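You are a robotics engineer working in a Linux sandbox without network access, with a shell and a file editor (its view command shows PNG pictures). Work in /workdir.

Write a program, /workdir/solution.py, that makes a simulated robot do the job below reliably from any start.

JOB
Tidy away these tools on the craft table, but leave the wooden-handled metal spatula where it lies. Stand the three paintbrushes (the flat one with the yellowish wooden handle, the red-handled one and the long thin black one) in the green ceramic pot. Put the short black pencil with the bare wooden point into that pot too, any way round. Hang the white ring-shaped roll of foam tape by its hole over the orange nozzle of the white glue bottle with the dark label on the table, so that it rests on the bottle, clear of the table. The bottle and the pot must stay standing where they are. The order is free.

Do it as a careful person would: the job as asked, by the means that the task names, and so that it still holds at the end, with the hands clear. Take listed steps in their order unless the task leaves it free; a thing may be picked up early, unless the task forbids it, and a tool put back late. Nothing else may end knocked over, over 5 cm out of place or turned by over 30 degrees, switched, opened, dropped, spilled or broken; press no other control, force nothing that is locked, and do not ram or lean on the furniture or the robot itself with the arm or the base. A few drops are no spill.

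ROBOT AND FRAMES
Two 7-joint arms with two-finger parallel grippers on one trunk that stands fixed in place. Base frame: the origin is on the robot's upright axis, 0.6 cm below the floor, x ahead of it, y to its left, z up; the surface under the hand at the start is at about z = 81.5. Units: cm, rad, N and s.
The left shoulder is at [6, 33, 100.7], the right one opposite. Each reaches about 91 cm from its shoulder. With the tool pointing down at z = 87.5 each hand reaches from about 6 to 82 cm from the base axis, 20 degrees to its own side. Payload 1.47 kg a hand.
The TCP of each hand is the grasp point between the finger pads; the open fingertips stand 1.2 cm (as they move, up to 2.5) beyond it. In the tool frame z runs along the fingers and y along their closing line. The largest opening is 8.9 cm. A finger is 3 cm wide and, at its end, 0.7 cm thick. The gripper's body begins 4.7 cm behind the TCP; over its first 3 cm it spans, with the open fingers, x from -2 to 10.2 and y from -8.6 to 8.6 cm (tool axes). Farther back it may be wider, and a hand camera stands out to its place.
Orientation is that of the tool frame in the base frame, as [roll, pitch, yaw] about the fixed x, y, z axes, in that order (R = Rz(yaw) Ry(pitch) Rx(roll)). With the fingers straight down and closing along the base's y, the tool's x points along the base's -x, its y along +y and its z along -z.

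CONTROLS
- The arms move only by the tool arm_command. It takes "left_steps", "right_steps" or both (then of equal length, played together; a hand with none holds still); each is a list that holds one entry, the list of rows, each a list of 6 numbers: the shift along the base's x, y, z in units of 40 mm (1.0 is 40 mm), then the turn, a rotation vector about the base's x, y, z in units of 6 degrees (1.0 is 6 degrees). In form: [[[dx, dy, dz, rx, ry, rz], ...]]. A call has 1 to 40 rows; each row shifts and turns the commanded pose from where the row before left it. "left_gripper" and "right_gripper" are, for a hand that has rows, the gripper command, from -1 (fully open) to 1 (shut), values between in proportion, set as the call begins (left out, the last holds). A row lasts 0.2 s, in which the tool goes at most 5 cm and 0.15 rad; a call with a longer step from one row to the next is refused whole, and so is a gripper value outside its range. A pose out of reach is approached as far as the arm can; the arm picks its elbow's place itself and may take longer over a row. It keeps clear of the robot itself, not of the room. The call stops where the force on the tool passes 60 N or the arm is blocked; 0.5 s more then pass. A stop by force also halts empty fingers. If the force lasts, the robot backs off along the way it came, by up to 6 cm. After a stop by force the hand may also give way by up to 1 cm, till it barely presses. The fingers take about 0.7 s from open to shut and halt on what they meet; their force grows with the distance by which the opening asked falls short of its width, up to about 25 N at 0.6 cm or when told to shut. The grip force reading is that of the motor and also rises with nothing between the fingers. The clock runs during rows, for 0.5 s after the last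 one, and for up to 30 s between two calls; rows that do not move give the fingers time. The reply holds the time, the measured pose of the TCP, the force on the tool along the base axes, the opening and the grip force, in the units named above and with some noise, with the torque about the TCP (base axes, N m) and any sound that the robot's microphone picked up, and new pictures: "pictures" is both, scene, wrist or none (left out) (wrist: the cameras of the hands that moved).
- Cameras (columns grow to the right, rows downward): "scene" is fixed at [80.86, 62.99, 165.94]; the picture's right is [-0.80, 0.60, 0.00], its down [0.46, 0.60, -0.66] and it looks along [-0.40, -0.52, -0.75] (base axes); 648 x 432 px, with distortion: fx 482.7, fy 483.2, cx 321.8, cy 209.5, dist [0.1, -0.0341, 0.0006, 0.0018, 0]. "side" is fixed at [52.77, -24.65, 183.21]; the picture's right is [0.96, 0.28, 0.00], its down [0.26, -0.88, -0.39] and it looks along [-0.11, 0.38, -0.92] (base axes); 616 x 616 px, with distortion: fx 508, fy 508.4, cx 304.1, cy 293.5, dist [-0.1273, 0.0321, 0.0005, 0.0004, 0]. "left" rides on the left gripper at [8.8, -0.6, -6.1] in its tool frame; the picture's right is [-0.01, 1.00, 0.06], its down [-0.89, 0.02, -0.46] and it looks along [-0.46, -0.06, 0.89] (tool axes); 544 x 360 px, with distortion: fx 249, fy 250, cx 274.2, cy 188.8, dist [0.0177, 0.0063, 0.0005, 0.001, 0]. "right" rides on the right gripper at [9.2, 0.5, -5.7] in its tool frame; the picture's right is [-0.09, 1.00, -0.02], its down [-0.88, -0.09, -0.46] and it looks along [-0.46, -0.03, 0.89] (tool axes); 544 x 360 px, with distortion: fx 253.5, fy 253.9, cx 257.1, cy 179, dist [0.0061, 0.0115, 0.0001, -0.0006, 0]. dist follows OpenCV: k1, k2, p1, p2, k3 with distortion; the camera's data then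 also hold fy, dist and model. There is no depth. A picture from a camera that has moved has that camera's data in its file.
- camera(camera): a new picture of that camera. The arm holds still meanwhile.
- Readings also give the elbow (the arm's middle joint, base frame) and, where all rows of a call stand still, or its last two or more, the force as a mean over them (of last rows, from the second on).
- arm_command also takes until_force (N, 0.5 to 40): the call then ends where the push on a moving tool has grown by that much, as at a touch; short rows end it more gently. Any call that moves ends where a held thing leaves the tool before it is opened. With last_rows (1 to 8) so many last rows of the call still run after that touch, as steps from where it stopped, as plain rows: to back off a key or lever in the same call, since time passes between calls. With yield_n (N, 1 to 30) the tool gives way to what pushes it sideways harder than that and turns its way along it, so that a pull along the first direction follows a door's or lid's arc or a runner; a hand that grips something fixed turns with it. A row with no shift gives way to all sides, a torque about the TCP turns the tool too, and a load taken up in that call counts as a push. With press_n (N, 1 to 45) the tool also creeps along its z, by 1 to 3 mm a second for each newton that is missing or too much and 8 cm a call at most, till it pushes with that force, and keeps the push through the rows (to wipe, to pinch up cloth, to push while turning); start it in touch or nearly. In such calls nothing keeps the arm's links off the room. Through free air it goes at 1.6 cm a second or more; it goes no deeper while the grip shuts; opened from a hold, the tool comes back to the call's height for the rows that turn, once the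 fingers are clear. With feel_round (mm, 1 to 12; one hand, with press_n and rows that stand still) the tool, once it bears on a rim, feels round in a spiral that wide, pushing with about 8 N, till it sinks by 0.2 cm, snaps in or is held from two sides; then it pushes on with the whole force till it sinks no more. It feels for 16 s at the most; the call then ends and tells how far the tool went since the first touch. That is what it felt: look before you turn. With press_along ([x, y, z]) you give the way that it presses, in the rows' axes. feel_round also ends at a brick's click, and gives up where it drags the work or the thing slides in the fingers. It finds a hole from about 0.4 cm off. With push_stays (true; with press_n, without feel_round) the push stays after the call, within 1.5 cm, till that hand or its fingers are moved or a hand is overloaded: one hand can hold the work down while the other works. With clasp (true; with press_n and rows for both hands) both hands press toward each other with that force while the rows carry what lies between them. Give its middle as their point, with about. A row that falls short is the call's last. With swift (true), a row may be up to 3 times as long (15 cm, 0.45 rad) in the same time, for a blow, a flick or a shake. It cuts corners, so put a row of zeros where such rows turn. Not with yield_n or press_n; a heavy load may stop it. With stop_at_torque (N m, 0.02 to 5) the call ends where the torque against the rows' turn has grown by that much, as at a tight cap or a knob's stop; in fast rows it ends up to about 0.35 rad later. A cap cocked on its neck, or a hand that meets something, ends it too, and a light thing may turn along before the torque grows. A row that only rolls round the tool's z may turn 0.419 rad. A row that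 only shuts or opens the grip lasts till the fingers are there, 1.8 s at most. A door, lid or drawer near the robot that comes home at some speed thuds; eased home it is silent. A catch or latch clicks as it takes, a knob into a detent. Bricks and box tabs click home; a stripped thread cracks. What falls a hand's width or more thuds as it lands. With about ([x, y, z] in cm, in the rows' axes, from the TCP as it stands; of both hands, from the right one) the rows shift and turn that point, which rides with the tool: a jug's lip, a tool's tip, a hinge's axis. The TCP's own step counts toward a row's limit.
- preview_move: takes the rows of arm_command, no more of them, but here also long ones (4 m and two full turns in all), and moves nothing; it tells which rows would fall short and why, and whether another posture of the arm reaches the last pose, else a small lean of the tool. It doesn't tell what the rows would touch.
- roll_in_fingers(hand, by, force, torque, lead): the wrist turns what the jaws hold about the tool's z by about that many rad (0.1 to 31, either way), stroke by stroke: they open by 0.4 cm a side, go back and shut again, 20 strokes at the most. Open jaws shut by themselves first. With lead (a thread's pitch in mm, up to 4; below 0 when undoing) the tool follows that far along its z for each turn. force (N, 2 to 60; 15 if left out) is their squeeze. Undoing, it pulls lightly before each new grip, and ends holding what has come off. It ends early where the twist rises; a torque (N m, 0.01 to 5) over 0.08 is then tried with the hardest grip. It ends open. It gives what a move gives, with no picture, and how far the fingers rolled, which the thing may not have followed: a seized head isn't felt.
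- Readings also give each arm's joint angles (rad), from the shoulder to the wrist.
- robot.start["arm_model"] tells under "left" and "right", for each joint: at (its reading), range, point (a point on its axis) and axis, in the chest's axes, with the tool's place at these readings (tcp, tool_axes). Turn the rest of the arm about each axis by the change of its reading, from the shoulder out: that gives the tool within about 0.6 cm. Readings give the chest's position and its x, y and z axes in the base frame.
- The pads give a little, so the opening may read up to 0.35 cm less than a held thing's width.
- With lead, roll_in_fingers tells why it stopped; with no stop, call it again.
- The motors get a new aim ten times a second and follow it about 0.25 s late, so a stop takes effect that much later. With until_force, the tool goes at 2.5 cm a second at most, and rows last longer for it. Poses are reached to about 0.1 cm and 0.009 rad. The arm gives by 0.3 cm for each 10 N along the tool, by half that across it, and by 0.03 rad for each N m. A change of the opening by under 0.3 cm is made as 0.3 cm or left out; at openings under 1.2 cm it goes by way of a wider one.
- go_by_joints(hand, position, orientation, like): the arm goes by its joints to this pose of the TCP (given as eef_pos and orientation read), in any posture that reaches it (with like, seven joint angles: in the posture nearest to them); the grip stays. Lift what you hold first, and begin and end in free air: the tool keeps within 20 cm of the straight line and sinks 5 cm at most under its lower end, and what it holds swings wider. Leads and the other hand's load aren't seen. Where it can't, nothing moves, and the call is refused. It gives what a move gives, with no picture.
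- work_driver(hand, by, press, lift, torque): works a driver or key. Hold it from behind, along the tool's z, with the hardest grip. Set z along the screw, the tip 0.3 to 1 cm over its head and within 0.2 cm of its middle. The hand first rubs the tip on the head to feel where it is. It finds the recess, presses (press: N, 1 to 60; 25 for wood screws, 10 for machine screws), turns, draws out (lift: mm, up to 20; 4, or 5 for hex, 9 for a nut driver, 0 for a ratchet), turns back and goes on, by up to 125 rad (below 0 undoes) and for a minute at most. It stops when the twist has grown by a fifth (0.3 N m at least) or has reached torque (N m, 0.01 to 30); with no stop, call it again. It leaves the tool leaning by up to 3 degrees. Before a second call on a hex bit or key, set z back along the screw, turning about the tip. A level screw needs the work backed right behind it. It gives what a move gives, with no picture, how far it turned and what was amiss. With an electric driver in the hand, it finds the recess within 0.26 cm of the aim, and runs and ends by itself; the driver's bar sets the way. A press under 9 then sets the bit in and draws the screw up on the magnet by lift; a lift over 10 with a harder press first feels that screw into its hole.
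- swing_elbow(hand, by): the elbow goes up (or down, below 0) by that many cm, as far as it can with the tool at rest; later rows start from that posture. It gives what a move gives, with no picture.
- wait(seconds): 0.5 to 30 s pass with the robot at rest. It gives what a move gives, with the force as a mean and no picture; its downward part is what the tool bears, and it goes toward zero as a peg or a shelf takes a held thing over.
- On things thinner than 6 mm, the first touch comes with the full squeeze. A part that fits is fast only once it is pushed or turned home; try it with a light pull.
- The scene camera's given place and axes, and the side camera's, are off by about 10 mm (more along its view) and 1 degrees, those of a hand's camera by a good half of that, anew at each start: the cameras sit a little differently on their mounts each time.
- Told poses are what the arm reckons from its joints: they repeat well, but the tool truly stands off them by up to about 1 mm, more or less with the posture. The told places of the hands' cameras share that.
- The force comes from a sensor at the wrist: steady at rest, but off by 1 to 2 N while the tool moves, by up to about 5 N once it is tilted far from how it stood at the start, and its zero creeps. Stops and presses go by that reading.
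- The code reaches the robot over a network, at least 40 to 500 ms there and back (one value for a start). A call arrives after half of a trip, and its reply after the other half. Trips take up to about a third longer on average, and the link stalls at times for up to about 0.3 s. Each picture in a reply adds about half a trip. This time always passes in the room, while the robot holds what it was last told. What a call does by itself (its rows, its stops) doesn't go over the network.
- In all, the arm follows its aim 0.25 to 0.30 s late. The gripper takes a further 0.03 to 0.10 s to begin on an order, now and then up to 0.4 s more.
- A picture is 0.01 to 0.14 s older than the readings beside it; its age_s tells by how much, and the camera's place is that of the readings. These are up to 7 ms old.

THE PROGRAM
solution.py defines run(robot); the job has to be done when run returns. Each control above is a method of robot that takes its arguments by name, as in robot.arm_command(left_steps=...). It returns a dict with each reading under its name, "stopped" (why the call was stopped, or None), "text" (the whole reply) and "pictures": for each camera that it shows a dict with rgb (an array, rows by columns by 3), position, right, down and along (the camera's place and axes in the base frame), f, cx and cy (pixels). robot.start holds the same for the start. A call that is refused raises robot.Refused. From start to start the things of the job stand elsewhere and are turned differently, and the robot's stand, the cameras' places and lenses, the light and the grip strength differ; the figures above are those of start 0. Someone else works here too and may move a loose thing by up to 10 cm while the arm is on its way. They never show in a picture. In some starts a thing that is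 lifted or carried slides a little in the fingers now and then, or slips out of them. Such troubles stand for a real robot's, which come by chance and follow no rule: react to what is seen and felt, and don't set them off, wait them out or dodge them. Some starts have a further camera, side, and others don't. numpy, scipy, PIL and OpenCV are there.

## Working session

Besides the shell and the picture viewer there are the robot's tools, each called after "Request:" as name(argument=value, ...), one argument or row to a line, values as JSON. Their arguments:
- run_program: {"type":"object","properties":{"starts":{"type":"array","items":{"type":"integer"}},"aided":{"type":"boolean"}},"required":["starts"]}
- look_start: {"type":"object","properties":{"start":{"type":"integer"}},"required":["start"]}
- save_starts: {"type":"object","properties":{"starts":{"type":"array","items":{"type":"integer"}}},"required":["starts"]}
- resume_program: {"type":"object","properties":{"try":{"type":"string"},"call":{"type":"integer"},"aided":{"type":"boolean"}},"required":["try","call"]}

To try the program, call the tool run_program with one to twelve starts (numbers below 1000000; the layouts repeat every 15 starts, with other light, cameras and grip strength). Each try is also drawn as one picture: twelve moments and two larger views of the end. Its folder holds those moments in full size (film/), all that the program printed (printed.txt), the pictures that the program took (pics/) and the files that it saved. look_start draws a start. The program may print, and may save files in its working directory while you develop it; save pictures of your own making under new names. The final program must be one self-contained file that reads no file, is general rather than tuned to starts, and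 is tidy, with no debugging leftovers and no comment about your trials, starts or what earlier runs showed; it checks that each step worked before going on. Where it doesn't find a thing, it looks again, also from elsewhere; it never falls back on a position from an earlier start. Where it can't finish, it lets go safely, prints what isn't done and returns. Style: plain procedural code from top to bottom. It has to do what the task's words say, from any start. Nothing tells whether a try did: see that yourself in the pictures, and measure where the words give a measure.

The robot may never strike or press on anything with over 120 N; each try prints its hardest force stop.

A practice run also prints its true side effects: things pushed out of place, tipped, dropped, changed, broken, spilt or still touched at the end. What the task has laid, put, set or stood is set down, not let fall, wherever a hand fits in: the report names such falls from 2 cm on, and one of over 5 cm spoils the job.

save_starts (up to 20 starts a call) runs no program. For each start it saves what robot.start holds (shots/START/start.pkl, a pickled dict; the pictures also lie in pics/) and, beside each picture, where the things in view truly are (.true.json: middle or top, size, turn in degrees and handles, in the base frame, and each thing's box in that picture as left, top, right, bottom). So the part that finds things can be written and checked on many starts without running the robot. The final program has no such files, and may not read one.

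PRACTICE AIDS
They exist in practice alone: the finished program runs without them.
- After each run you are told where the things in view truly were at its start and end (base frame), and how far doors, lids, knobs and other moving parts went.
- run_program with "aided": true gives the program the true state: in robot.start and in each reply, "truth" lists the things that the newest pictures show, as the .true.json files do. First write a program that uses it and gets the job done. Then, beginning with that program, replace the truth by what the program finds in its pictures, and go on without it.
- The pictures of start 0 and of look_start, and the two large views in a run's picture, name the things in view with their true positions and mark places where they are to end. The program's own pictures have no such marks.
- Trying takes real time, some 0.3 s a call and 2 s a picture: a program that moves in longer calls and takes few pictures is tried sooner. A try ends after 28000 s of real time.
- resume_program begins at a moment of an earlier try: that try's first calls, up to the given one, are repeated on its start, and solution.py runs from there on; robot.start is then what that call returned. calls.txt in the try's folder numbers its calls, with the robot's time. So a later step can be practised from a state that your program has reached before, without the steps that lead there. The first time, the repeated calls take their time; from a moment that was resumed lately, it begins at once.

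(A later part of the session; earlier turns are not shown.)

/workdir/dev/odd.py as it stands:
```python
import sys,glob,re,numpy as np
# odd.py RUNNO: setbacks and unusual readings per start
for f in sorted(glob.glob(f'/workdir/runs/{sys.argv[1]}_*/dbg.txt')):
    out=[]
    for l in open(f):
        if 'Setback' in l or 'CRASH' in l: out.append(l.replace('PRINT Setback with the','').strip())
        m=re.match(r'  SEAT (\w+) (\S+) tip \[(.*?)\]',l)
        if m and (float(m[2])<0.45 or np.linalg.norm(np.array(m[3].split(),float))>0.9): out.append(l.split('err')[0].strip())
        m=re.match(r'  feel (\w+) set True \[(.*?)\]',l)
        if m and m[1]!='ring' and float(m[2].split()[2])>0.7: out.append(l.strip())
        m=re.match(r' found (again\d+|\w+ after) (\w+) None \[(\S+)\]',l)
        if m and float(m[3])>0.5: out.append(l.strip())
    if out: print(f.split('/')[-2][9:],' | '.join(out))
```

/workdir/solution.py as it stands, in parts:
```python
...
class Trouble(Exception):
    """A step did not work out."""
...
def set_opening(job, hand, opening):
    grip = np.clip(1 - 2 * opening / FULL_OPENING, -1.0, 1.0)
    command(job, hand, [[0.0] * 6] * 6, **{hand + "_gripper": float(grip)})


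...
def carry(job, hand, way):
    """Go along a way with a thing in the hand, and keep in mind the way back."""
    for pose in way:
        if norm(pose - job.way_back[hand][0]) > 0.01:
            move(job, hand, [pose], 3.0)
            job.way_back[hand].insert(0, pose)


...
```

Request:
run_program(
  starts=[173,175],
)

```text
start 173: the program ran to its end; ended at 570 s after 272 calls; force stops 0; side effects: none; picture: runs/030_start173/film.png
truly, at the start (base frame, cm): paste spatula middle [77.7, 8.6, 82.5], turned -146.0 degrees; flat paintbrush middle [65.1, -23.9, 82.3], turned -79.0 degrees; brush pot middle [53.9, -0.8, 86.8], turned 55.0 degrees; soft dusting brush middle [37.3, -27.2, 82.4], turned 54.0 degrees; fine paintbrush middle [75.0, 14.5, 82.1], turned 24.0 degrees; black pencil middle [48.4, -19.8, 82.2], turned -36.0 degrees; foam tape roll middle [40.3, 4.5, 82.3], turned 74.0 degrees; glue bottle middle [59.6, 23.0, 90.6], turned -143.0 degrees; paper hat cutout middle [62.3, 54.6, 81.9], turned 156.0 degrees; plywood sledge shape middle [70.1, 60.5, 82.1], turned 71.0 degrees; paper poinsettia middle [70.4, 60.8, 81.8], turned 64.0 degrees; paper poinsettia middle [72.1, 62.4, 81.9], turned -13.0 degrees; paper baubles cutout middle [71.8, 56.8, 81.9], turned -130.0 degrees; fox card middle [63.0, 44.2, 81.9], turned -71.0 degrees; frosted paper sprig middle [69.5, 50.9, 81.8], turned 46.0 degrees; paper poinsettia middle [73.7, 60.2, 81.9], turned 0.0 degrees
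truly, at the end (base frame, cm): paste spatula middle [77.7, 8.6, 82.5], turned -146.0 degrees; flat paintbrush middle [56.2, -0.4, 91.0], turned -8.0 degrees; brush pot middle [53.9, -0.7, 86.8], turned 55.0 degrees; soft dusting brush middle [55.6, -1.9, 90.3], turned 3.0 degrees; fine paintbrush middle [55.9, 0.7, 90.7], turned -1.0 degrees; black pencil middle [54.3, -1.3, 86.0], turned -136.0 degrees; foam tape roll middle [59.6, 23.0, 93.1], turned 56.0 degrees; glue bottle middle [59.6, 23.0, 90.6], turned -143.0 degrees
All is put away.

start 175: the program ran to its end; ended at 790 s after 352 calls; force stops 0; side effects: none; picture: runs/030_start175/film.png
truly, at the start (base frame, cm): paste spatula middle [76.0, 9.5, 73.7], turned -146.0 degrees; flat paintbrush middle [46.9, -21.3, 73.5], turned -156.0 degrees; brush pot middle [54.8, -1.6, 77.5], turned 25.0 degrees; soft dusting brush middle [64.6, -18.9, 73.5], turned 117.0 degrees; fine paintbrush middle [73.5, 14.9, 73.3], turned 24.0 degrees; black pencil middle [40.3, -10.5, 73.4], turned 35.0 degrees; foam tape roll middle [41.1, 1.7, 73.4], turned -82.0 degrees; glue bottle middle [58.5, 18.4, 81.2], turned 178.0 degrees
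truly, at the end (base frame, cm): paste spatula middle [76.0, 9.5, 73.7], turned -146.0 degrees; flat paintbrush middle [56.4, -3.4, 81.4], turned -35.0 degrees; brush pot middle [55.1, -1.6, 77.5], turned 26.0 degrees; soft dusting brush middle [56.3, -0.5, 80.6], turned 65.0 degrees; fine paintbrush middle [55.7, -3.8, 81.1], turned -34.0 degrees; black pencil middle [56.0, -0.8, 77.0], turned 128.0 degrees; foam tape roll middle [58.4, 18.4, 83.5], turned -40.0 degrees; glue bottle middle [58.5, 18.4, 81.2], turned 178.0 degrees
All is put away.
```

```bash
cd /workdir && python3 dev/odd.py 030; cat dev/spy.py; cat dev/build.sh; cat runs/030_start175/dbg.txt | head -80
```

```text
173 foam tape: the grip does not settle.
175 foam tape: it slipped in the fingers. | pencil: it is not well in the fingers. | SEAT flat 1.04 tip [ 0.8  -0.    0.55] turn -2.58


# ======== debug wrappers (dev only)
import pickle, time, builtins, traceback
LOG=[]; J=[None]; TAG=['start']
np.set_printoptions(precision=2,suppress=True,linewidth=200,legacy='1.25')
def dbg(*a):
    with open('dbg.txt','a') as f: builtins.print(*[round(float(x),2) if isinstance(x,(float,np.floating)) else x for x in a],file=f)
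def print(*a):
    dbg('PRINT',*a)
    if not a[0].startswith('Setback'): builtins.print(*a)
def spy(name,after=None,before=None):
    f=globals()[name]
    def g(*a,**k):
        if before: before(*a,**k)
        t=time.process_time(); r=f(*a,**k); spy.dt=time.process_time()-t
        if after: after(r,*a,**k)
        return r
    globals()[name]=g
def tag(s): TAG[0]=s
def sh(t): return None if not t else (t.kind,t.point,round(float(np.degrees(bearing(t.axis)))),round(float(t.likeness),2),round(float(getattr(t,'radius',0)),2))
def _view(r,job,hand,p):
    p={**p,'rgb':cv2.imencode('.png',p['rgb'])[1]}
    LOG.append(dict(tag=TAG[0],pictures={hand:p},truth=TRUTH[0],reading={k:v for k,v in job.reading.items() if k not in('pictures','truth','arm_model')}))
spy('make_view',_view)
TRUTH=[None]
def look(job,hand):
    r=job.robot.camera(camera=hand); TRUTH[0]=r.get('truth')
    return make_view(job,hand,r['pictures'][hand])
spy('calibrate',lambda r,job,v:dbg('CAL',job.table,job.mounts['left'],job.mounts['right']))
spy('survey',lambda r,job:dbg('SURVEYED',job.missed,'T',job.reading['t']),lambda job:tag('survey' if not job.surveys else f'again{job.surveys}'))
spy('find_pot',lambda r,*a:dbg(' pot',r and (r.top,round(r.radius,2),round(float(r.likeness),2))))
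spy('find_bottle',lambda r,*a:dbg(' bottle',r and r.top))
def _cands(name):
    f=globals()[name]
    def g(*a):
        r=list(f(*a)); _cands.last=sorted((round(float(t.likeness),2) for t in r),reverse=True)[:1]; return r
    globals()[name]=g
_cands('rod_candidates'); _cands('ring_candidates')
spy('find_lying',lambda r,job,c,k,least,e=None:dbg(' found' if not e else '  hover',TAG[0],k,sh(r),_cands.last,round(displacement(r,e),2) if r and e else ''))
for n in('ring_plan','rod_plan'): spy(n,lambda p,job,t:(tag(t.kind+' hover'),dbg('PLAN',t.kind,p and (p.hand,p.target,p.grasp,round(p.cost,1),round(p.total,1),round(p.held.loose,1)),'cpu',spy.dt,'T',job.reading['t']),LOG.append(dict(tag='plan '+t.kind,pictures={},truth=None,state=pickle.dumps((altered(job,robot=None,reading=None),t,p))))))
spy('pick_up',None,lambda job,p,*a:tag(p.held.kind+' down'))
spy('take_hold',lambda r,job,p:tag(p.held.kind+' over'))
spy('reseat_ring',None,lambda *a:(tag('ring reseat'),dbg('RESEAT Setback')))
spy('seen_in_place',lambda r,job,h,t:dbg('  INPLACE',t.kind,bool(r),'pot',job.pot.top))
spy('look_down_on',None,lambda job,h,k:tag(k+' after'))
spy('find_standing',lambda r,*a:dbg('  standing',r.kind,r.likeness))
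spy('find_ring_near',lambda r,*a:dbg('  ring_shows',TAG[0],r.likeness,r.point))
spy('change_along',lambda r,*a:dbg('  change',TAG[0],r))
spy('feel',lambda r,job,h,g,*a:dbg('  feel',TAG[0],bool(job.reading['stopped']),(pose_now(job,h)-g)[:3],np.array(job.reading[h+'_wrist_force'])))
spy('set_opening',lambda r,job,h,o:dbg('  grip',TAG[0],float(o),opening_now(job,h),job.reading[h+'_gripper_force']))
spy('check_hold',None,lambda job,p:dbg('  hold',TAG[0],opening_now(job,p.hand),job.reading[p.hand+'_gripper_force']))
spy('back_off',None,lambda job,h:(tag('back'),job.way_back[h] and dbg('  BACK',h,pose_now(job,h),opening_now(job,h),len(job.way_back[h]),'T',job.reading['t'])))
_run=run
def run(robot):
    LOG.append(dict(tag='start',pictures={},truth=None,reading={k:v for k,v in robot.start.items() if k not in('pictures','truth')}))
    try: _run(robot)
    except Exception: dbg('CRASH',traceback.format_exc()); raise
    finally: pickle.dump(LOG,open('log.pkl','wb'))
_move=move
def move(job,hand,way,*a):
    try: _move(job,hand,way,*a)
    except Trouble as e:
        dbg('  MOVEFAIL',hand,'at',pose_now(job,hand),'goal',way[-1],'q',job.reading[hand+'_joint angles'],job.reading['text'][:250].replace('\n','|')); raise
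spy('seat_seen',None,lambda job,p:tag(p.held.kind+' side'))
def _held(r,held,poses,views):
    LOG.append(dict(tag='held '+held.kind,pictures={},truth=None,held=pickle.dumps((held,poses))))
    N={'flat':'flat paintbrush','red':'soft dusting brush','fine':'fine paintbrush','pencil':'black pencil'}[held.kind]
    t=[t for t in TRUTH[0] or [] if t['name']==N]; c=outline(r).mean(0)
    dbg('  SEAT',held.kind,r.likeness,'tip',r.point-held.point,'turn',float(np.degrees(np.cross(held.axis,r.axis)[1])),'err',t and c-in_tool(poses[1],np.array(t[0]['centre'])))
spy('find_held',_held)
spy('set_down',None,lambda job,p:tag(p.held.kind+' set'))
cd /workdir; if [ "$1" = final ]; then cat src/*.py > solution.py; else cat src/*.py dev/spy.py > solution.py; fi; python dev/lint.py; wc -l solution.py
CAL 72.3 [-0.08  0.18  0.71  0.01 -0.   -0.01] [0. 0. 0. 0. 0. 0.]
CAL 73.03 [ 0.23 -0.24  0.03  0.01 -0.   -0.01] [ 0.33  0.26 -0.07  0.   -0.01 -0.  ]
 pot (array([54.86, -1.62, 81.95]), 3.44, 0.96)
 bottle [58.54 18.35 89.13]
 found survey red ('red', array([ 68.26, -26.13,  73.58]), 117, 0.66, 0.0) [0.66] 
 found survey flat ('flat', array([ 54.8 , -17.85,  73.48]), -156, 0.8, 0.0) [0.8] 
 found survey fine ('fine', array([65.97, 11.44, 73.33]), 24, 0.91, 0.0) [0.91] 
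 found survey pencil ('pencil', array([43.84, -8.05, 73.38]), -145, 0.83, 0.0) [0.83] 
 found survey ring ('ring', array([41.05,  1.74, 73.03]), 0, 1.0, 3.69) [1.0] 
SURVEYED [] T 74.3
PLAN ring ('left', 'bottle', array([41.05,  1.74, 75.06,  0.  ,  0.  ,  0.39]), 0.0, 0.6, 8.4) cpu 0.9 T 91.0
  grip ring hover 8.37 8.4 0.0
  hover ring hover ring ('ring', array([41.07,  1.65, 73.03]), 0, 1.24, 3.7) [0.99] 0.09
  feel ring down False [-0.06  0.05 -0.09] [ 0.1 -0.3 -0.2]
  feel ring down True [-0.02 -0.07  0.54] [0.  0.1 0.6]
  ring_shows ring down 1.0 [41.07  1.65 73.03]
  grip ring down 6.27 6.56 8.2
  hold ring down 6.56 7.9
  ring_shows ring down 1.0 [41.4   1.63 73.33]
  MOVEFAIL left at [56.47 16.34 94.62 -0.    0.    0.51] goal [58.54 18.35 95.06  0.    0.    0.52] q [0.431, 0.222, -0.124, 1.827, 0.035, 1.093, 0.803] t: 126.2|left_eef_pos: [56.47, 16.34, 94.62]|left_orientation: [3.138, 0.002, 0.508]|left_wrist_force: [0.0, -0.1, -0.2]|left_moment: [0.01, 0.0, -0.01]|left_grip_width: 6.19|left_gripper_force: 0.1|left_joint angles: [0.431, 0.222, -0.124, 1.827, 0.
PRINT Setback with the foam tape: it slipped in the fingers.
  BACK left [56.47 16.34 94.62 -0.    0.    0.51] 6.19 4 T 126.2
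 pot (array([54.85, -1.64, 81.92]), 3.44, 0.96)
 bottle [58.53 18.41 89.34]
 found again1 red ('red', array([ 68.21, -26.12,  73.58]), 117, 0.74, 0.0) [0.74] 
 found again1 flat ('flat', array([ 54.78, -17.84,  73.48]), -156, 0.83, 0.0) [0.83] 
 found again1 fine ('fine', array([65.99, 11.45, 73.33]), 24, 0.92, 0.0) [0.92] 
 found again1 pencil ('pencil', array([43.83, -8.06, 73.38]), -145, 0.84, 0.0) [0.84] 
 found again1 ring ('ring', array([53.64, 14.05, 73.03]), 0, 0.98, 3.7) [0.98] 
SURVEYED [] T 198.1
PLAN ring ('left', 'bottle', array([54.03, 14.21, 75.34,  0.  ,  0.25,  3.53]), 4.4, 9.5, 8.4) cpu 2.0 T 210.9
  grip ring hover 8.4 8.4 0.0
  hover ring hover ring ('ring', array([53.76, 14.11, 73.03]), 0, 1.23, 3.7) [0.98] 0.14
  feel ring down False [ 0.01 -0.04 -0.11] [ 0.1 -0.1 -0.2]
  feel ring down True [ 0.01 -0.08  0.56] [ 0.1 -0.2  0.2]
  ring_shows ring down 1.0 [53.98 14.19 73.03]
  grip ring down 6.3 6.53 7.5
  hold ring down 6.53 8.0
  ring_shows ring down 1.0 [53.72 13.99 73.36]
  hold ring over 6.49 7.6
  ring_shows ring over 1.0 [58.22 18.39 91.27]
  feel ring set True [ 0.03 -0.07  0.25] [ 0.5 -0.2  0. ]
  grip ring set 9.39 8.87 0.1
  ring_shows ring after 1.0 [58.54 18.39 83.06]
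  INPLACE ring True pot [54.85 -1.64 81.92]
PLAN pencil ('left', 'pot', array([ 37.37, -12.6 ,  75.46,   0.  ,   0.  ,  -2.53]), 0.0, 3.5, 1.8) cpu 1.74 T 273.9
  grip pencil hover 1.8 1.77 0.0
  hover pencil hover pencil ('pencil', array([43.94, -7.97, 73.38]), -145, 1.11, 0.0) [0.86] 0.15
  feel pencil down False [ 0.02  0.05 -0.05] [ 0.1 -0.1 -0.2]
  feel pencil down True [0.06 0.04 0.55] [-0.3  0.2  0.5]
  change pencil down 2.0
  grip pencil down 0.0 0.0 22.7
  hold pencil down 0.0 22.7
PRINT Setback with the pencil: it is not well in the fingers.
  BACK left [ 37.54 -12.46  75.58  -0.01  -0.    -2.53] 0.0 1 T 299.6
PLAN pencil ('left', 'pot', array([ 37.46, -12.48,  75.46,   0.  ,   0.  ,   0.61]), 1.5, 5.0, 1.8) cpu 2.42 T 305.1
  grip pencil hover 1.8 1.8 0.0
  hover pencil hover pencil ('pencil', array([51.46, -9.99, 73.38]), -138, 0.83, 0.0) [0.83] 8.67
PLAN pencil ('left', 'pot', array([ 45.63, -15.32,  75.46,   0.  ,   0.  ,  -2.4 ]), 0.0, 4.0, 1.8) cpu 2.26 T 321.3
  grip pencil hover 1.8 1.8 0.0
  hover pencil hover pencil ('pencil', array([51.39, -9.96, 73.38]), -138, 1.1, 0.0) [0.85] 0.14
  feel pencil down False [-0.01  0.01 -0.14] [ 0.3 -0.1  0. ]
  feel pencil down True [-0.01 -0.03  0.56] [0.  0.1 0.3]
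  change pencil down 0.0
  grip pencil down 0.0 0.65 27.2
  hold pencil down 0.65 27.5
  hold pencil over 0.65 28.1
  SEAT pencil 0.74 tip [0.5  0.   0.26] turn 0.86 err []
  feel pencil set False [-0.    0.02  0.1 ] [ 0.4  0.  -0.1]
  hold pencil set 0.65 27.9
  grip pencil set 1.7 1.67 0.0
  standing pencil 0.48
  INPLACE pencil True pot [54.83 -1.63 81.92]
PLAN red ('right', 'pot', array([ 63.64, -17.01,  75.46,   0.  ,   0.  ,   2.04]), 0.0, 1.0, 2.2) cpu 0.75 T 392.0
  grip red hover 2.2 2.18 0.0
  hover red hover red ('red', array([ 68.27, -26.08,  73.58]), 117, 0.98, 0.0) [0.73] 0.07
  feel red down False [ 0.    0.01 -0.01] [0.3 0.5 0.1]
  feel red down True [0.   0.03 0.58] [-0.1  0.4  0.3]
  change red down 0.0
  grip red down 0.0 1.05 27.9
```

```bash
cd /workdir && cat src/20_arm.py src/60_plan.py
```

```text
# ---------------------------------------------------------------- model of the arms

def arm_model(start, hand):
    model = start["arm_model"][hand]
    chest, axes = np.array(start["chest position"]), np.array(start["chest axes"])
    return Record(at=np.array(model["at"]), limits=np.array(model["range"]),
                  points=chest + model["point"] @ axes, axes=unit(model["axis"] @ axes),
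                  tcp=chest + model["tcp"] @ axes, tool=(model["tool_axes"] @ axes).T)


def arm_shape(arm, joints):
    """TCP, tool axes, joint points and joint axes for each row of joint angles."""
    turn = np.tile(np.eye(3), (len(joints), 1, 1))
    place = np.tile(arm.points[0], (len(joints), 1))
    links = np.diff(np.vstack([arm.points, arm.tcp]), axis=0)
    points, axes = [], []
    for axis, link, angle in zip(arm.axes, links, (joints - arm.at).T[..., None, None]):
        points.append(place)
        axes.append(turn @ axis)
        cross = np.cross(np.eye(3), axis)
        turn = turn @ (np.eye(3) + np.sin(angle) * cross + (1 - np.cos(angle)) * (cross @ cross))
        place = place + turn @ link
    return Record(tcp=place, tool=turn @ arm.tool,
                  points=np.stack(points, axis=1), axes=np.stack(axes, axis=1))


def reach(arm, joints, poses, rounds, keep_elbow=False):
    """Joint angles that reach the poses by the least change, as the robot chooses them."""
    goal = tool_axes(poses)
    for _ in range(rounds):
        shape = arm_shape(arm, joints)
        twist = Rotation.from_matrix(goal @ shape.tool.transpose(0, 2, 1)).as_rotvec()
        error = np.hstack([(poses[:, :3] - shape.tcp) / 100, twist])
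        sweep = np.cross(shape.axes, (shape.tcp[:, None] - shape.points) / 100)
        effect = np.concatenate([sweep, shape.axes], axis=2)
        if keep_elbow:
            effect[:, 2] = 0.0
        damped = effect.transpose(0, 2, 1) @ effect + 1e-4 * np.eye(6)
        step = (effect @ np.linalg.solve(damped, error[..., None]))[..., 0]
        joints = joints + step / np.maximum(1.0, norm(step) / 0.5)[:, None]
    return joints


def posture(arm, poses, swivel=0.0):
    """Joint angles for the poses with the elbow up and the third joint at swivel."""
    hand_sign = np.sign(arm.axes[0, 2])
    toward = bearing(poses[:, :3] - arm.points[0])
    joints = np.tile([0.0, 0.0, 0.0, 1.7, 0.0, 1.45, 0.0], (len(poses), 1))
    joints[:, 0] = hand_sign * toward - swivel
    joints[:, 2] = swivel
    joints[:, 6] = hand_sign * (toward - poses[:, 5])
    joints = reach(arm, joints, poses, 16, keep_elbow=True)
    joints[:, 6] = wrap(joints[:, 6])
    return joints


def finger_end(opening):
    """How far the fingertips stand beyond the TCP."""
    return np.sqrt(5.5 ** 2 - (opening / 2 - 0.9) ** 2) - 3.0


def hand_balls(opening):
    """Balls (x, y, z, radius in the tool's frame) that cover the hand at an opening."""
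    balls = [(0, 0, -7, 2.6), (-4, 0, -9.7, 2.5), (6, 0, -10.3, 1.5), (9, 0, -7.2, 2.7),
             (0, 0, -17, 4.6), (0, 0, -21, 4.4), (0, 0, -25, 4.8)]
    for side in (-1, 1):
        inner = opening / 2
        balls += [(x, side * (inner + 0.35), 2.05, 0.5) for x in (-1.1, 0, 1.1)]
        balls += [(x, side * (inner + 0.6), z, 0.7) for x in (-0.9, 0.9) for z in (1, 0, -1, -2)]
        balls += [(0, side * (inner + 2.3), -3, 1.2), (0, side * (inner + 4.3), -4.7, 1.2),
                  (0, side * 1.7, -3.6, 1.5), (0, side * 3.2, -7, 2.6),
                  (0, side * 2.2, -10, 3.4), (0, side * 2, -13.5, 3.7)]
    return np.array(balls, dtype=float)


def body_balls(shape, balls):
    """Centres and radii of balls over the arm's links and of those riding on the tool."""
    elbow, wrist = shape.points[:, 3], shape.points[:, 4]
    forearm = shape.axes[:, 4] * np.sign(np.sum(shape.axes[:, 4] * (wrist - elbow), 1))[:, None]
    links = [elbow + across * shape.axes[:, 3] for across in (-6, 0, 6)]
    links += [wrist - back * forearm for back in (28, 23, 18, 13)]
    links += [wrist - back * forearm + across * shape.axes[:, 5]
              for back in (9, 4.5, 0) for across in (-4.5, 0, 4.5)]
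    riding = shape.tcp[:, None] + balls[..., :3] @ shape.tool.transpose(0, 2, 1)
    centres = np.concatenate([np.stack(links, 1), riding], axis=1)
    return centres, np.concatenate([np.full(len(links), 4.8), balls[:, 3]])


# ---------------------------------------------------------------- judging a way

def pot_distance(pot, points):
    """Distance from the wall of the pot."""
    wall = (pot.radius - pot.inner) / 2
    aside = np.abs(norm(points[..., :2] - pot.top[:2]) - pot.inner - wall) - wall
    over = points[..., 2] - pot.top[2]
    return np.where(over > 0, np.hypot(np.maximum(aside, 0), over), aside)


def map_distance(distances, points):
    """Read a map of distances that covers the workspace in half-cm cells."""
    cell = np.clip(np.rint(2 * (points[..., :2] - WORKSPACE[0])).astype(int), 0, np.array(distances.shape) - 1)
    return distances[cell[..., 0], cell[..., 1]]


def standing_rods(job):
    return [thing for kind, thing in job.placed.items() if kind != "ring"]


def standing_brushes(job):
    return [rod for rod in standing_rods(job) if rod.kind != "pencil"]


def room_around(job, points, ignore=None):
    """Distance from the pot, the brushes in it and the bottle, but for the one to ignore."""
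    distances = [distance_from(brush, points) - 0.5 for brush in standing_brushes(job)]
    if ignore != "pot":
        distances.append(pot_distance(job.pot, points))
    if ignore != "bottle":
        top, tall = job.bottle.top, job.bottle.top[2] - job.table
        body = (0.4, 0.24) if "ring" in job.placed else (0.47, 0.2)
        for below, radius in ((0.02, 0.04), (0.2, 0.1), body):
            distances.append(segment_distance(points, top - below * tall * UP, top - tall * UP)
                             - radius * tall)
    return np.min(distances, axis=0)


def room_below(job, points):
    """Distance from the table and from the bulky things on it."""
    height = points[..., 2] - job.table
    return np.minimum(height, np.hypot(map_distance(job.maps.bulky, points), np.maximum(height - CLUTTER_HEIGHT, 0)))


def room_from_robot(job, points):
    """Distance from the robot's mast, from the arms' columns and from the plate that bears them."""
    shoulders = [arm.points[0] for arm in job.arms.values()]
    off_plate = np.maximum(points - shoulders[0] - [12.0, 0.0, -26.0], 0)[..., ::2]
    return np.min([norm(points[..., :2]) - 5.0, norm(off_plate)]
                  + [segment_distance(points, top, top - 26 * UP) - 11.0 for top in shoulders], axis=0)


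def bare_margin(job, points):
    """Distance of points on the table from whatever lies on it."""
    return np.min([map_distance(job.maps.covered, points)]
                  + [distance_from(thing, points) for thing in job.lying.values()], axis=0)


def strain(job, hand, joints, poses, balls, ignore=None):
    """A cost that grows near joint limits and obstacles; infinite where a posture won't do."""
    arm = job.arms[hand]
    shape = arm_shape(arm, joints)
    low = np.maximum(arm.limits[:, 0], [-2.4, -1.6, -1.9, 0.5, -3.1, -0.9, -3.1])
    high = np.minimum(arm.limits[:, 1], [2.4, 1.5, 1.9, 2.85, 3.1, 2.5, 3.1])
    slack = np.minimum(joints - low, high - joints).min(axis=1)
    centres, radii = body_balls(shape, balls)
    room = (room_around(job, centres, ignore) - radii).min(axis=1)
    stout = radii > 1.0
    for room_from in (room_below, room_from_robot):
        room = np.minimum(room, (room_from(job, centres[:, stout]) - radii[stout]).min(axis=1))
    cost = 10 * np.maximum(0.3 - slack, 0) + np.maximum(2.5 - room, 0) ** 2
    fine = (norm(shape.tcp - poses[:, :3]) < 0.3) & (slack > 0.08) & (room > job.least_room)
    return np.where(fine, cost, np.inf)


def rehearse(job, hand, joints, ways, balls, ignore=None):
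    """Follow many ways (way, waypoint, pose) in the model: their costs and last joint angles."""
    ways = np.asarray(ways)
    joints = np.array(np.broadcast_to(joints, (len(ways), 7)))
    costs = np.zeros(len(ways))
    for leg in range(ways.shape[1] - 1):
        start, change = ways[:, leg], ways[:, leg + 1] - ways[:, leg]
        steps = np.ceil(np.maximum(norm(change[:, :3]) / 2.0, norm(change[:, 3:]) / 0.15))
        for step in range(1, int(steps.max()) + 1):
            going = np.isfinite(costs) & (step <= steps)
            if not going.any():
                break
            poses = start[going] + change[going] * (step / steps[going])[:, None]
            joints[going] = reach(job.arms[hand], joints[going], poses, 2)
            costs[going] = np.maximum(costs[going],
                                      strain(job, hand, joints[going], poses, balls, ignore))
    return costs, joints


# ---------------------------------------------------------------- planning
#
# Here a thing also has two openings: loose, to go round it, and tight, to hold it.
# An ending is a cost and four poses: near the thing's place, over it, down in it, and away.

def grasp_pose(job, thing, spot, pitch, yaw):
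    """Fingertips on the table, with the low part of the pads at the spot."""
    end = finger_end(thing.tight)
    pose = pose_for(spot, pitch, yaw, [np.clip(3.5 * pitch, -1.15, 1.15), 0.0, end - 0.3])
    pose[2] = job.table + end * np.cos(pitch) + (FINGER_HALF_WIDTH - 0.1) * abs(np.sin(pitch))
    return pose


def outside_grasps(job, ring):
    """Grasps (cost, pose) across the whole ring."""
    return [(abs(pitch) * 2, grasp_pose(job, ring, ring.point, pitch, yaw))
            for yaw in np.arange(16) * PI / 8 for pitch in (0.0, -0.25, 0.25)]


def wall_grasps(job, ring):
    """Grasps on the wall of the ring, leaning so as to leave room for the nozzle."""
    wall = ring.radius * (1 + RING_HOLE) / 2 - 0.15
    return [(5.0, grasp_pose(job, ring, ring.point + wall * heading(yaw + side * PI / 2), CAMERA_DOWN, yaw))
            for yaw in np.arange(12) * PI / 6 for side in (-1, 1)]


def rod_grasps(job, rod, places):
    """Grasps across a rod, at the given distances from its lower end."""
    return [(abs(pitch) * 2 + (side < 0) * 0.5,
             grasp_pose(job, rod, rod.point + place * rod.axis, pitch, bearing(side * rod.axis)))
            for place in places for side in (1, -1) for pitch in (0.0, 0.25, -0.25, -0.5, -0.75)]


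def doubt(job, grasp, opening):
    """A cost for a grasp that puts a finger on something else, or is like one tried in vain."""
    tips = [(x, side * (opening / 2 + 0.7), finger_end(opening)) for x in (-1.5, 0, 1.5) for side in (-1, 1)]
    cost = 10 * np.clip(0.5 - bare_margin(job, in_base(grasp, np.array(tips))).min(), 0, 0.6)
    return cost + sum(1.0 + 2.0 * (norm(wrap(grasp[3:] - tried[3:])) < 0.2)
                      for tried in job.tried_grasps if norm(grasp[:3] - tried[:3]) < 1.5)


def way_up(job, hand, grasp):
    """From a grasp over the hovering pose to a high one from which the camera looks down."""
    hover = shifted(grasp, HOVER * UP)
    high = aloft(job, hand, hover)
    return [grasp, hover, high, drawn_in(job.arms[hand], pose_for(high[:3], min(high[4], -0.2), high[5]))]


def approaches(job, grasps, opening):
    """The ways in which a hand can come down to the grasps, the easiest first."""
    found = []
    balls = hand_balls(opening)
    swivels = np.array([0.0, -0.5, 0.5])
    for hand in SIDE:
        ways = np.repeat([way_up(job, hand, grasp) for _, grasp in grasps], len(swivels), axis=0)
        swivel = np.tile(swivels, len(grasps))
        joints = posture(job.arms[hand], ways[:, 0], swivel)
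        low, at_hover = rehearse(job, hand, joints, ways[:, :2], balls)
        low = np.maximum(low, strain(job, hand, joints, ways[:, 0], balls))
        high, at_top = rehearse(job, hand, at_hover, ways[:, 1:], balls)
        costs = (np.maximum(low, high) + np.abs(swivel)).reshape(len(grasps), -1)
        for number, (cost, grasp) in enumerate(grasps):
            row = number * len(swivels) + costs[number].argmin()
            found.append(Record(cost=cost + costs[number].min() + doubt(job, grasp, opening), hand=hand,
                                grasp=grasp, hover=ways[row, 1], high=ways[row, 2], top=ways[row, 3],
                                hover_joints=at_hover[row], top_joints=at_top[row]))
    return sorted((one for one in found if np.isfinite(one.cost)), key=lambda one: one.cost)


def pot_ending(job, rod, toward, tilt, lane):
    """An ending that stands a held rod in the pot, leaning off the hand."""
    pot, side, balls = job.pot, np.sign(rod.axis[0]), hand_balls(rod.loose)
    pitch = wrap(side * tilt - PI / 2 - np.arctan2(rod.axis[2], rod.axis[0]))
    yaw = toward + (side < 0) * PI
    aside = lane * pot.inner * heading(toward + PI / 2)
    back = np.sqrt((pot.inner - 1.0) ** 2 - aside @ aside) * heading(toward)
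    mouth, foot = pot.top + 0.7 * aside + 2.5 * UP, np.append(pot.top[:2], job.table + 0.8) + aside - back
    down = pose_for(foot, pitch, yaw, rod.point)
    lifts = np.arange(0.0, 8.0, 0.2)
    centres = in_base(down, balls[:, :3]) + lifts[:, None, None] * UP
    short = max(lifts[(pot_distance(pot, centres) - balls[:, 3]).min(axis=1) < 0.3], default=-0.2) + 0.2
    down = shifted(down, short * UP)
    standing = as_placed(down, rod)
    swept = np.vstack([outline(standing), np.linspace(mouth, foot, 20)])
    cost = 0.5 * abs(toward) + (2 * short if short < 1.3 else np.inf)
    cost += sum(3 * max(1.0 - distance_from(other, swept).min(), 0) for other in standing_rods(job))
    cost += 0.5 * max(2.5 - (room_around(job, centres[::10], "pot") - balls[:, 3]).min(), 0)
    if rod.kind != "pencil":
        under_head = np.append(pot.top[:2], job.table) + 7.0 * heading(toward)
        cost += sum(0.4 * max(10 - distance_from(other, under_head), 0) for other in job.lying.values())
    over = pose_for(mouth, pitch, yaw, rod.point)
    return cost, shifted(over, -6.5 * heading(toward)), over, down, drawn_back(down)


def pot_endings(job, rod):
    """For each direction and tilt, the best ending of those through different lanes of the pot."""
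    tilts, lanes = ([0.3, 0.45], [0.0]) if rod.kind == "pencil" else ([0.17, 0.33], [-0.4, 0.4, 0.0])
    endings = [min((pot_ending(job, rod, toward, tilt, lane) for lane in lanes), key=lambda ending: ending[0])
               for toward in np.radians(np.arange(-140, 141, 20)) for tilt in tilts]
    return [ending for ending in endings if np.isfinite(ending[0])]


def bottle_endings(job, ring):
    """Endings that thread the held ring over the nozzle, as far down as the hand has room."""
    top = job.bottle.top
    depth = min((1 - SHOULDER_LEVEL) * (top[2] - job.table) + 0.1, ring.point[2] + 4.5)
    pitch = wrap(-PI / 2 - np.arctan2(ring.axis[2], ring.axis[0]))
    free_middle = ring.point + [0.0, np.clip(ring.point[1], -0.8, 0.8), 0.0]
    endings = []
    for yaw in np.arange(12) * PI / 6:
        over, down = (pose_for(top + up * UP, pitch, yaw, free_middle) for up in (2.0, -depth))
        endings.append((0.0, over, over, down, drawn_back(down)))
    return endings


def table_endings(job, rod):
    """Endings that lay a held rod on a roomy part of the table, to be taken anew."""
    side = np.sign(rod.axis[0])
    pitch = -np.arctan2(side * rod.axis[2], side * rod.axis[0])
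    x, y, toward = np.mgrid[40:65:2.0, -34:35:2.0, -PI / 2:PI / 2 + 0.1:PI / 4].reshape(3, -1)
    middles = np.stack([x, y, np.full_like(x, job.table + rod.width / 2)], axis=1)
    points = middles[:, None] + np.linspace(-0.5, 0.5, 9)[:, None] * rod.length * heading(toward)[:, None]
    margin = np.min([bare_margin(job, points), room_around(job, points),
                     map_distance(job.maps.edge, points) - 2.0], axis=(0, 2))
    headroom = room_around(job, middles + 14 * UP)
    costs = np.maximum(6 - margin, 0) + 0.7 * np.maximum(14 - headroom, 0)
    costs += 0.03 * norm(middles - job.pot.top) + 0.3 * np.abs(toward) + 100 * (margin < 2.5)
    endings = []
    while len(endings) < 12 and costs.min() < 100:
        best = costs.argmin()
        down = pose_for(points[best, 0] - 0.3 * UP, pitch, toward[best] + (side < 0) * PI, rod.point)
        endings.append((costs[best], *(shifted(down, up * UP) for up in (HOVER, 2.0, 0.0, HOVER))))
        costs[(norm(middles - middles[best]) < 7) & (np.abs(toward - toward[best]) < 1)] = 100
    return endings


def easiest_way(job, hand, joints, start, held, endings, target):
    """The easiest way from a start to one of the endings: its cost and its waypoints."""
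    arm = job.arms[hand]
    ways, costs = [], []
    for lift in (0.0, 7.0, 14.0, 22.0):
        raised = drawn_in(arm, shifted(start, lift * UP)) if lift else start
        for cost, *last in endings:
            turn = wrap(last[0][5] - start[5])
            above = max(min(raised[2] + 4, job.table + 36) - last[0][2], 0.0) if lift else 0.0
            last = np.array([shifted(last[0], above * UP)] + last)
            for turned in (turn, turn - np.copysign(2 * PI, turn)):
                if abs(turned) < 5.5:
                    last[:, 5] = start[5] + turned
                    ways.append(np.vstack([start, raised, last]))
                    costs.append(cost + 0.08 * lift + 0.3 * abs(turned))
    if not ways:
        return np.inf, None
    ways, balls = np.array(ways), hand_balls(held.loose)
    load = np.vstack([balls, np.insert(outline(held), 3, 0.7, axis=1)])
    free, joints = rehearse(job, hand, joints, ways[:, :5], load)
    costs = np.array(costs) + free
    fine = np.isfinite(costs)
    if fine.any():
        leaving = [[*way[4:], aloft(job, hand, way[-1])] for way in ways[fine]]
        costs[fine] += rehearse(job, hand, joints[fine], leaving, balls, ignore=target)[0]
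    return costs.min(), ways[costs.argmin()]


def best_plan(job, thing, grasps, target):
    """The easiest grasp together with a way to the target, or None."""
    endings = {"pot": pot_endings, "bottle": bottle_endings, "table": table_endings}[target]
    best = None
    for rank, plan in enumerate(approaches(job, grasps, thing.loose)):
        if best and plan.cost + 1.5 + 0.1 * rank > best.total:
            break
        plan.held, plan.target = as_held(plan.grasp, thing), target
        cost, way = easiest_way(job, plan.hand, plan.hover_joints, plan.hover, plan.held,
                                endings(job, plan.held), target)
        plan.total = plan.cost + cost
        if plan.total < (best.total if best else np.inf):
            best = plan
            *plan.way, plan.over, plan.down, plan.away = np.insert(way, 2, (way[1] + way[2]) / 2, axis=0)
    return best


def ring_plan(job, ring):
    """A plan that holds the soft ring lightly: from outside where the fingers fit, else by its wall."""
    size, wall = 2 * ring.radius, ring.radius * (1 - RING_HOLE)
    whole = altered(ring, loose=min(size + 1.0, FULL_OPENING), tight=size - 1.1)
    by_wall = altered(ring, loose=wall + 1.5, tight=wall + 0.05)
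    plans = [size < FULL_OPENING - 0.25 and best_plan(job, whole, outside_grasps(job, whole), "bottle"),
             best_plan(job, by_wall, wall_grasps(job, by_wall), "bottle")]
    return min(filter(None, plans), key=lambda plan: plan.total, default=None)


def pot_plan(job, rod):
    deep = job.pot.top[2] - job.table
    places = [rod.length - 0.6] if rod.kind == "pencil" else [deep + 1.3, deep + 2.5, deep + 0.2]
    return best_plan(job, rod, rod_grasps(job, rod, places), "pot")


def rod_plan(job, rod):
    """A plan that puts a rod into the pot, or else one that lays it where that is easier."""
    rod = altered(rod, loose=rod.width + 1.1, tight=0.0)
    direct = pot_plan(job, rod)
    if direct and direct.total < 7.0 and direct.cost < 3.0:
        return direct
    grasps = [(cost + 2 * abs(share - 0.55), pose) for share in (0.06, 0.2, 0.4, 0.6, 0.78)
              for cost, pose in rod_grasps(job, rod, [max(share * rod.length, 2.5 * (rod.kind == "pencil"))])]
    detour = best_plan(job, rod, grasps, "table")
    then = detour and pot_plan(job, as_placed(detour.down, detour.held))
    return detour if then and (not direct or detour.total / 2 + then.total + 1.5 < direct.total) else direct


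def side_posts(job, hand, toward, other_joints):
    """Poses and joint angles, the best first, for a side view of a rod that leans over the pot."""
    sides, distances = np.mgrid[0.25:PI:0.25, 34:42:7].reshape(2, -1) * [[SIDE[hand]], [1]]
    posts = np.array([pose_for(job.pot.top + distance * heading(side) + 24 * UP, 0.4, side, CAMERA_PLACE)
                      for side, distance in zip(sides, distances)])
    joints, balls = posture(job.arms[hand], posts), hand_balls(FULL_OPENING)
    own, radii = body_balls(arm_shape(job.arms[hand], joints), balls)
    other = body_balls(arm_shape(job.arms[OTHER[hand]], other_joints[None]), balls)[0]
    gaps = (norm(own[:, :, None] - other) - radii[:, None] - radii).min(axis=(1, 2))
    costs = strain(job, hand, joints, posts, balls) + np.maximum(8 - gaps, 0) + 0.1 * distances
    costs += 3 * np.abs(np.abs(wrap(sides - toward)) - 1.4)
    return [(posts[row], joints[row]) for row in np.argsort(costs) if np.isfinite(costs[row])]
```

```bash
cd /workdir && cat > dev/force_drop.py <<'EOF'

_sd=set_down
ONCE=set()
def set_down(job,plan):
    if plan.held.kind in ('ring',) and plan.held.kind not in ONCE:
        ONCE.add(plan.held.kind)
        carry(job,plan.hand,[plan.over])
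        set_opening(job,plan.hand,plan.held.loose)
        set_opening(job,plan.hand,plan.held.tight)
        raise Trouble('forced drop')
    return _sd(job,plan)
_pa=put_away
def put_away(job,thing):
    if thing.kind!='ring':
        job.placed[thing.kind]=thing; job.setbacks[thing.kind]=99
        del job.placed[thing.kind]
        return
    return _pa(job,thing)
EOF
cat src/*.py dev/spy.py dev/force_drop.py > solution.py
```

```text
(no output)
```

Request:
run_program(
  starts=[175,173],
  aided=true,
)

```text
start 175: the program ran to its end; ended at 348 s after 175 calls; force stops 0; side effects: foam tape was dropped, not set down; picture: runs/031_start175/film.png
truly, at the start (base frame, cm): paste spatula middle [76.0, 9.5, 73.7], turned -146.0 degrees; flat paintbrush middle [46.9, -21.3, 73.5], turned -156.0 degrees; brush pot middle [54.8, -1.6, 77.5], turned 25.0 degrees; soft dusting brush middle [64.6, -18.9, 73.5], turned 117.0 degrees; fine paintbrush middle [73.5, 14.9, 73.3], turned 24.0 degrees; black pencil middle [40.3, -10.5, 73.4], turned 35.0 degrees; foam tape roll middle [41.1, 1.7, 73.4], turned -82.0 degrees; glue bottle middle [58.5, 18.4, 81.2], turned 178.0 degrees
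truly, at the end (base frame, cm): paste spatula middle [76.0, 9.5, 73.7], turned -146.0 degrees; flat paintbrush middle [46.9, -21.3, 73.5], turned -156.0 degrees; brush pot middle [54.8, -1.6, 77.5], turned 25.0 degrees; soft dusting brush middle [64.6, -18.9, 73.5], turned 117.0 degrees; fine paintbrush middle [73.5, 14.9, 73.3], turned 24.0 degrees; black pencil middle [40.3, -10.5, 73.4], turned 35.0 degrees; foam tape roll middle [58.4, 18.3, 83.5], turned -86.0 degrees; glue bottle middle [58.5, 18.4, 81.2], turned 178.0 degrees
Not put away: the pencil, the thin black brush, the flat brush, the red brush.

start 173: the program ran to its end; ended at 878 s after 450 calls; force stops 0; side effects: none; picture: runs/031_start173/film.png
truly, at the start (base frame, cm): paste spatula middle [77.7, 8.6, 82.5], turned -146.0 degrees; flat paintbrush middle [65.1, -23.9, 82.3], turned -79.0 degrees; brush pot middle [53.9, -0.8, 86.8], turned 55.0 degrees; soft dusting brush middle [37.3, -27.2, 82.4], turned 54.0 degrees; fine paintbrush middle [75.0, 14.5, 82.1], turned 24.0 degrees; black pencil middle [48.4, -19.8, 82.2], turned -36.0 degrees; foam tape roll middle [40.3, 4.5, 82.3], turned 74.0 degrees; glue bottle middle [59.6, 23.0, 90.6], turned -143.0 degrees; paper hat cutout middle [62.3, 54.6, 81.9], turned 156.0 degrees; plywood sledge shape middle [70.1, 60.5, 82.1], turned 71.0 degrees; paper poinsettia middle [70.4, 60.8, 81.8], turned 64.0 degrees; paper poinsettia middle [72.1, 62.4, 81.9], turned -13.0 degrees; paper baubles cutout middle [71.8, 56.8, 81.9], turned -130.0 degrees; fox card middle [63.0, 44.2, 81.9], turned -71.0 degrees; frosted paper sprig middle [69.5, 50.9, 81.8], turned 46.0 degrees; paper poinsettia middle [73.7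, 60.2, 81.9], turned 0.0 degrees
truly, at the end (base frame, cm): paste spatula middle [77.7, 8.6, 82.5], turned -146.0 degrees; flat paintbrush middle [65.1, -23.9, 82.3], turned -79.0 degrees; brush pot middle [53.9, -0.8, 86.8], turned 55.0 degrees; soft dusting brush middle [37.3, -27.2, 82.4], turned 54.0 degrees; fine paintbrush middle [75.0, 14.5, 82.1], turned 24.0 degrees; black pencil middle [48.4, -19.8, 82.2], turned -36.0 degrees; foam tape roll middle [60.5, 21.8, 92.9], turned 68.0 degrees; glue bottle middle [60.0, 22.4, 90.6], turned -144.0 degrees
Not put away: the pencil, the thin black brush, the flat brush, the red brush.
```

```bash
cd /workdir; grep -v "found\|^CAL" runs/031_start175/dbg.txt | cut -c1-220; echo ------; grep -v "found\|^CAL" runs/031_start173/dbg.txt | cut -c1-220
```

```text
 pot (array([54.87, -1.63, 81.95]), 3.45, 0.96)
 bottle [58.52 18.41 89.24]
SURVEYED [] T 75.4
PLAN ring ('left', 'bottle', array([41.04,  1.73, 75.06,  0.  ,  0.  ,  0.39]), 0.0, 0.6, 8.4) cpu 1.15 T 92.5
  grip ring hover 8.37 8.4 0.1
  hover ring hover ring ('ring', array([41.04,  1.68, 73.04]), 0, 1.24, 3.69) [0.99] 0.05
  feel ring down False [ 0.07 -0.04 -0.06] [ 0.1 -0.1 -0.2]
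  feel ring down True [ 0.1  -0.08  0.52] [0.3 0.7 1. ]
  ring_shows ring down 1.0 [41.04  1.68 73.04]
  grip ring down 6.27 6.56 8.1
  hold ring down 6.56 8.6
  ring_shows ring down 1.0 [41.45  1.66 73.37]
  hold ring over 6.49 8.1
  ring_shows ring over 1.0 [58.76 18.56 91.3 ]
  grip ring over 8.37 8.36 0.0
  grip ring over 6.27 6.26 0.1
PRINT Setback with the foam tape: forced drop.
  BACK left [58.49 18.4  93.3   0.    0.    0.52] 6.26 6 T 137.6
 pot (array([54.83, -1.64, 81.93]), 3.43, 0.96)
 bottle [58.53 18.42 89.36]
SURVEYED ['ring'] T 210.7
  ring_shows ring after 1.0 [58.59 18.31 83.07]
  INPLACE ring True pot [54.83 -1.64 81.93]
RESEAT Setback
  grip ring reseat 9.37 8.87 0.0
  feel ring reseat False [ 0.05  0.01 -0.02] [ 0.1 -0.2 -0.1]
  grip ring reseat 6.27 7.41 27.9
  hold ring reseat 7.41 28.2
  ring_shows ring reseat 0.81 [58.33 18.12 83.06]
  feel ring set False [0.08 0.02 0.03] [ 1.  -0.2  0.8]
  grip ring set 9.47 8.87 0.2
  ring_shows ring after 1.0 [58.49 18.37 83.07]
  INPLACE ring True pot [54.83 -1.64 81.93]
 pot (array([54.88, -1.63, 81.97]), 3.46, 0.96)
 bottle [58.53 18.38 89.31]
SURVEYED [] T 333.9
PRINT Not put away: the pencil, the thin black brush, the flat brush, the red brush.
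------
 pot (array([54.04, -0.82, 91.71]), 3.79, 0.93)
 bottle [59.69 22.94 99.44]
SURVEYED [] T 79.7
PLAN ring ('left', 'bottle', array([40.23,  4.54, 83.77,  0.  ,  0.  ,  0.39]), 0.0, 1.2, 8.9) cpu 0.99 T 96.1
  grip ring hover 8.89 8.88 0.0
  hover ring hover ring ('ring', array([40.17,  4.47, 81.89]), 0, 1.19, 4.01) [0.94] 0.12
  feel ring down False [-0.05  0.01  0.08] [ 0.5 -0.5  0.3]
  feel ring down True [-0.04 -0.01  0.44] [ 0.2 -0.1  0.7]
  ring_shows ring down 1.0 [40.17  4.47 81.89]
  grip ring down 6.86 6.75 5.8
  hold ring down 6.75 6.3
  ring_shows ring down 1.0 [40.46  4.43 82.18]
  hold ring over 6.72 5.1
  ring_shows ring over 1.0 [ 59.88  23.1  101.47]
  grip ring over 8.89 8.88 0.1
  grip ring over 6.86 6.87 0.3
PRINT Setback with the foam tape: forced drop.
  BACK left [ 59.68  22.89 103.34  -0.    -0.     0.52] 6.87 6 T 140.6
 pot (array([54.06, -0.83, 91.69]), 3.8, 0.93)
 bottle [59.66 22.95 99.32]
SURVEYED ['ring'] T 206.0
  ring_shows ring after 1.0 [59.89 22.92 92.61]
  INPLACE ring True pot [54.06 -0.83 91.69]
RESEAT Setback
  grip ring reseat 9.89 8.88 0.1
  feel ring reseat True [ 0.08 -0.    0.25] [-0.1 -0.5  0.4]
  grip ring reseat 6.86 6.87 0.1
  hold ring reseat 6.87 0.1
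  ring_shows ring reseat 0.7 [60.33 22.51 92.86]
PRINT Setback with the look over the table: it is not well in the fingers.
  BACK left [59.97 22.92 94.74  0.    0.    0.52] 6.87 1 T 244.7
 pot (array([54.03, -0.85, 91.69]), 3.8, 0.93)
 bottle [59.79 22.86 99.5 ]
SURVEYED ['ring'] T 316.2
  ring_shows ring after 1.0 [60.03 22.28 92.72]
  INPLACE ring True pot [54.03 -0.85 91.69]
RESEAT Setback
  grip ring reseat 9.89 8.88 0.2
  feel ring reseat True [0.05 0.1  0.16] [0.5 0.  0.7]
  grip ring reseat 6.86 6.87 0.1
  hold ring reseat 6.87 0.1
  ring_shows ring reseat 0.73 [60.39 22.58 92.88]
PRINT Setback with the look over the table: it is not well in the fingers.
  BACK left [60.08 22.38 94.76  0.   -0.    0.53] 6.87 1 T 354.3
 pot (array([54.03, -0.86, 91.7 ]), 3.81, 0.92)
 bottle [59.83 22.79 99.56]
SURVEYED ['ring'] T 423.5
  ring_shows ring after 1.0 [60.03 22.26 92.76]
  INPLACE ring True pot [54.03 -0.86 91.7 ]
RESEAT Setback
  grip ring reseat 9.89 8.88 0.1
  feel ring reseat True [-0.   -0.03  0.1 ] [ 0.5 -0.8  0.8]
  grip ring reseat 6.86 6.87 0.3
  hold ring reseat 6.87 0.3
  ring_shows ring reseat 0.73 [60.48 22.54 92.86]
PRINT Setback with the look over the table: it is not well in the fingers.
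  BACK left [60.03 22.23 94.74 -0.    0.    0.52] 6.87 1 T 461.1
 pot (array([54.04, -0.85, 91.64]), 3.82, 0.91)
 bottle [59.88 22.68 99.4 ]
SURVEYED ['ring'] T 530.2
  ring_shows ring after 1.0 [60.16 22.13 92.66]
  INPLACE ring True pot [54.04 -0.85 91.64]
RESEAT Setback
  grip ring reseat 9.89 8.88 0.1
  feel ring reseat True [-0.03  0.01  0.19] [ 0.6 -0.6  0.3]
  grip ring reseat 6.86 6.87 0.5
  hold ring reseat 6.87 0.1
  ring_shows ring reseat 0.73 [60.53 22.2  92.86]
PRINT Setback with the look over the table: it is not well in the fingers.
  BACK left [60.13 22.14 94.74 -0.   -0.    0.52] 6.87 1 T 570.1
  feel back False [0.   0.   0.01] [ 0.1 -0.1  0. ]
  grip back 8.85 8.88 0.0
 pot (array([54.01, -0.83, 91.73]), 3.82, 0.91)
 bottle [59.92 22.6  99.37]
SURVEYED ['ring'] T 640.7
  ring_shows ring after 1.0 [60.18 21.98 92.64]
  INPLACE ring True pot [54.01 -0.83 91.73]
RESEAT Setback
  grip ring reseat 9.89 8.88 0.1
  feel ring reseat True [0.06 0.09 0.22] [ 0.2 -0.3  1. ]
  grip ring reseat 6.86 6.87 0.4
  hold ring reseat 6.87 0.2
  ring_shows ring reseat 0.76 [60.65 22.12 92.87]
PRINT Setback with the look over the table: it is not well in the fingers.
  BACK left [60.24 22.08 94.75 -0.    0.    0.53] 6.87 1 T 678.1
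 pot (array([54.03, -0.84, 91.7 ]), 3.79, 0.92)
 bottle [60.01 22.49 99.31]
SURVEYED ['ring'] T 745.8
  ring_shows ring after 1.0 [60.27 21.95 92.6 ]
  INPLACE ring True pot [54.03 -0.84 91.7 ]
RESEAT Setback
  grip ring reseat 9.89 8.88 0.2
  feel ring reseat True [ 0.03 -0.    0.26] [ 0.1 -0.7  0.4]
  grip ring reseat 6.86 6.87 0.4
  hold ring reseat 6.87 0.6
  ring_shows ring reseat 0.74 [60.63 22.22 92.87]
PRINT Setback with the look over the table: it is not well in the fingers.
  BACK left [60.29 21.97 94.75 -0.01 -0.    0.52] 6.87 1 T 784.0
 pot (array([54.  , -0.85, 91.76]), 3.8, 0.92)
 bottle [60.08 22.44 99.47]
SURVEYED ['ring'] T 851.2
  ring_shows ring after 1.0 [60.3  21.85 92.7 ]
  INPLACE ring True pot [54.   -0.85 91.76]
PRINT Not put away: the pencil, the thin black brush, the flat brush, the red brush.
```

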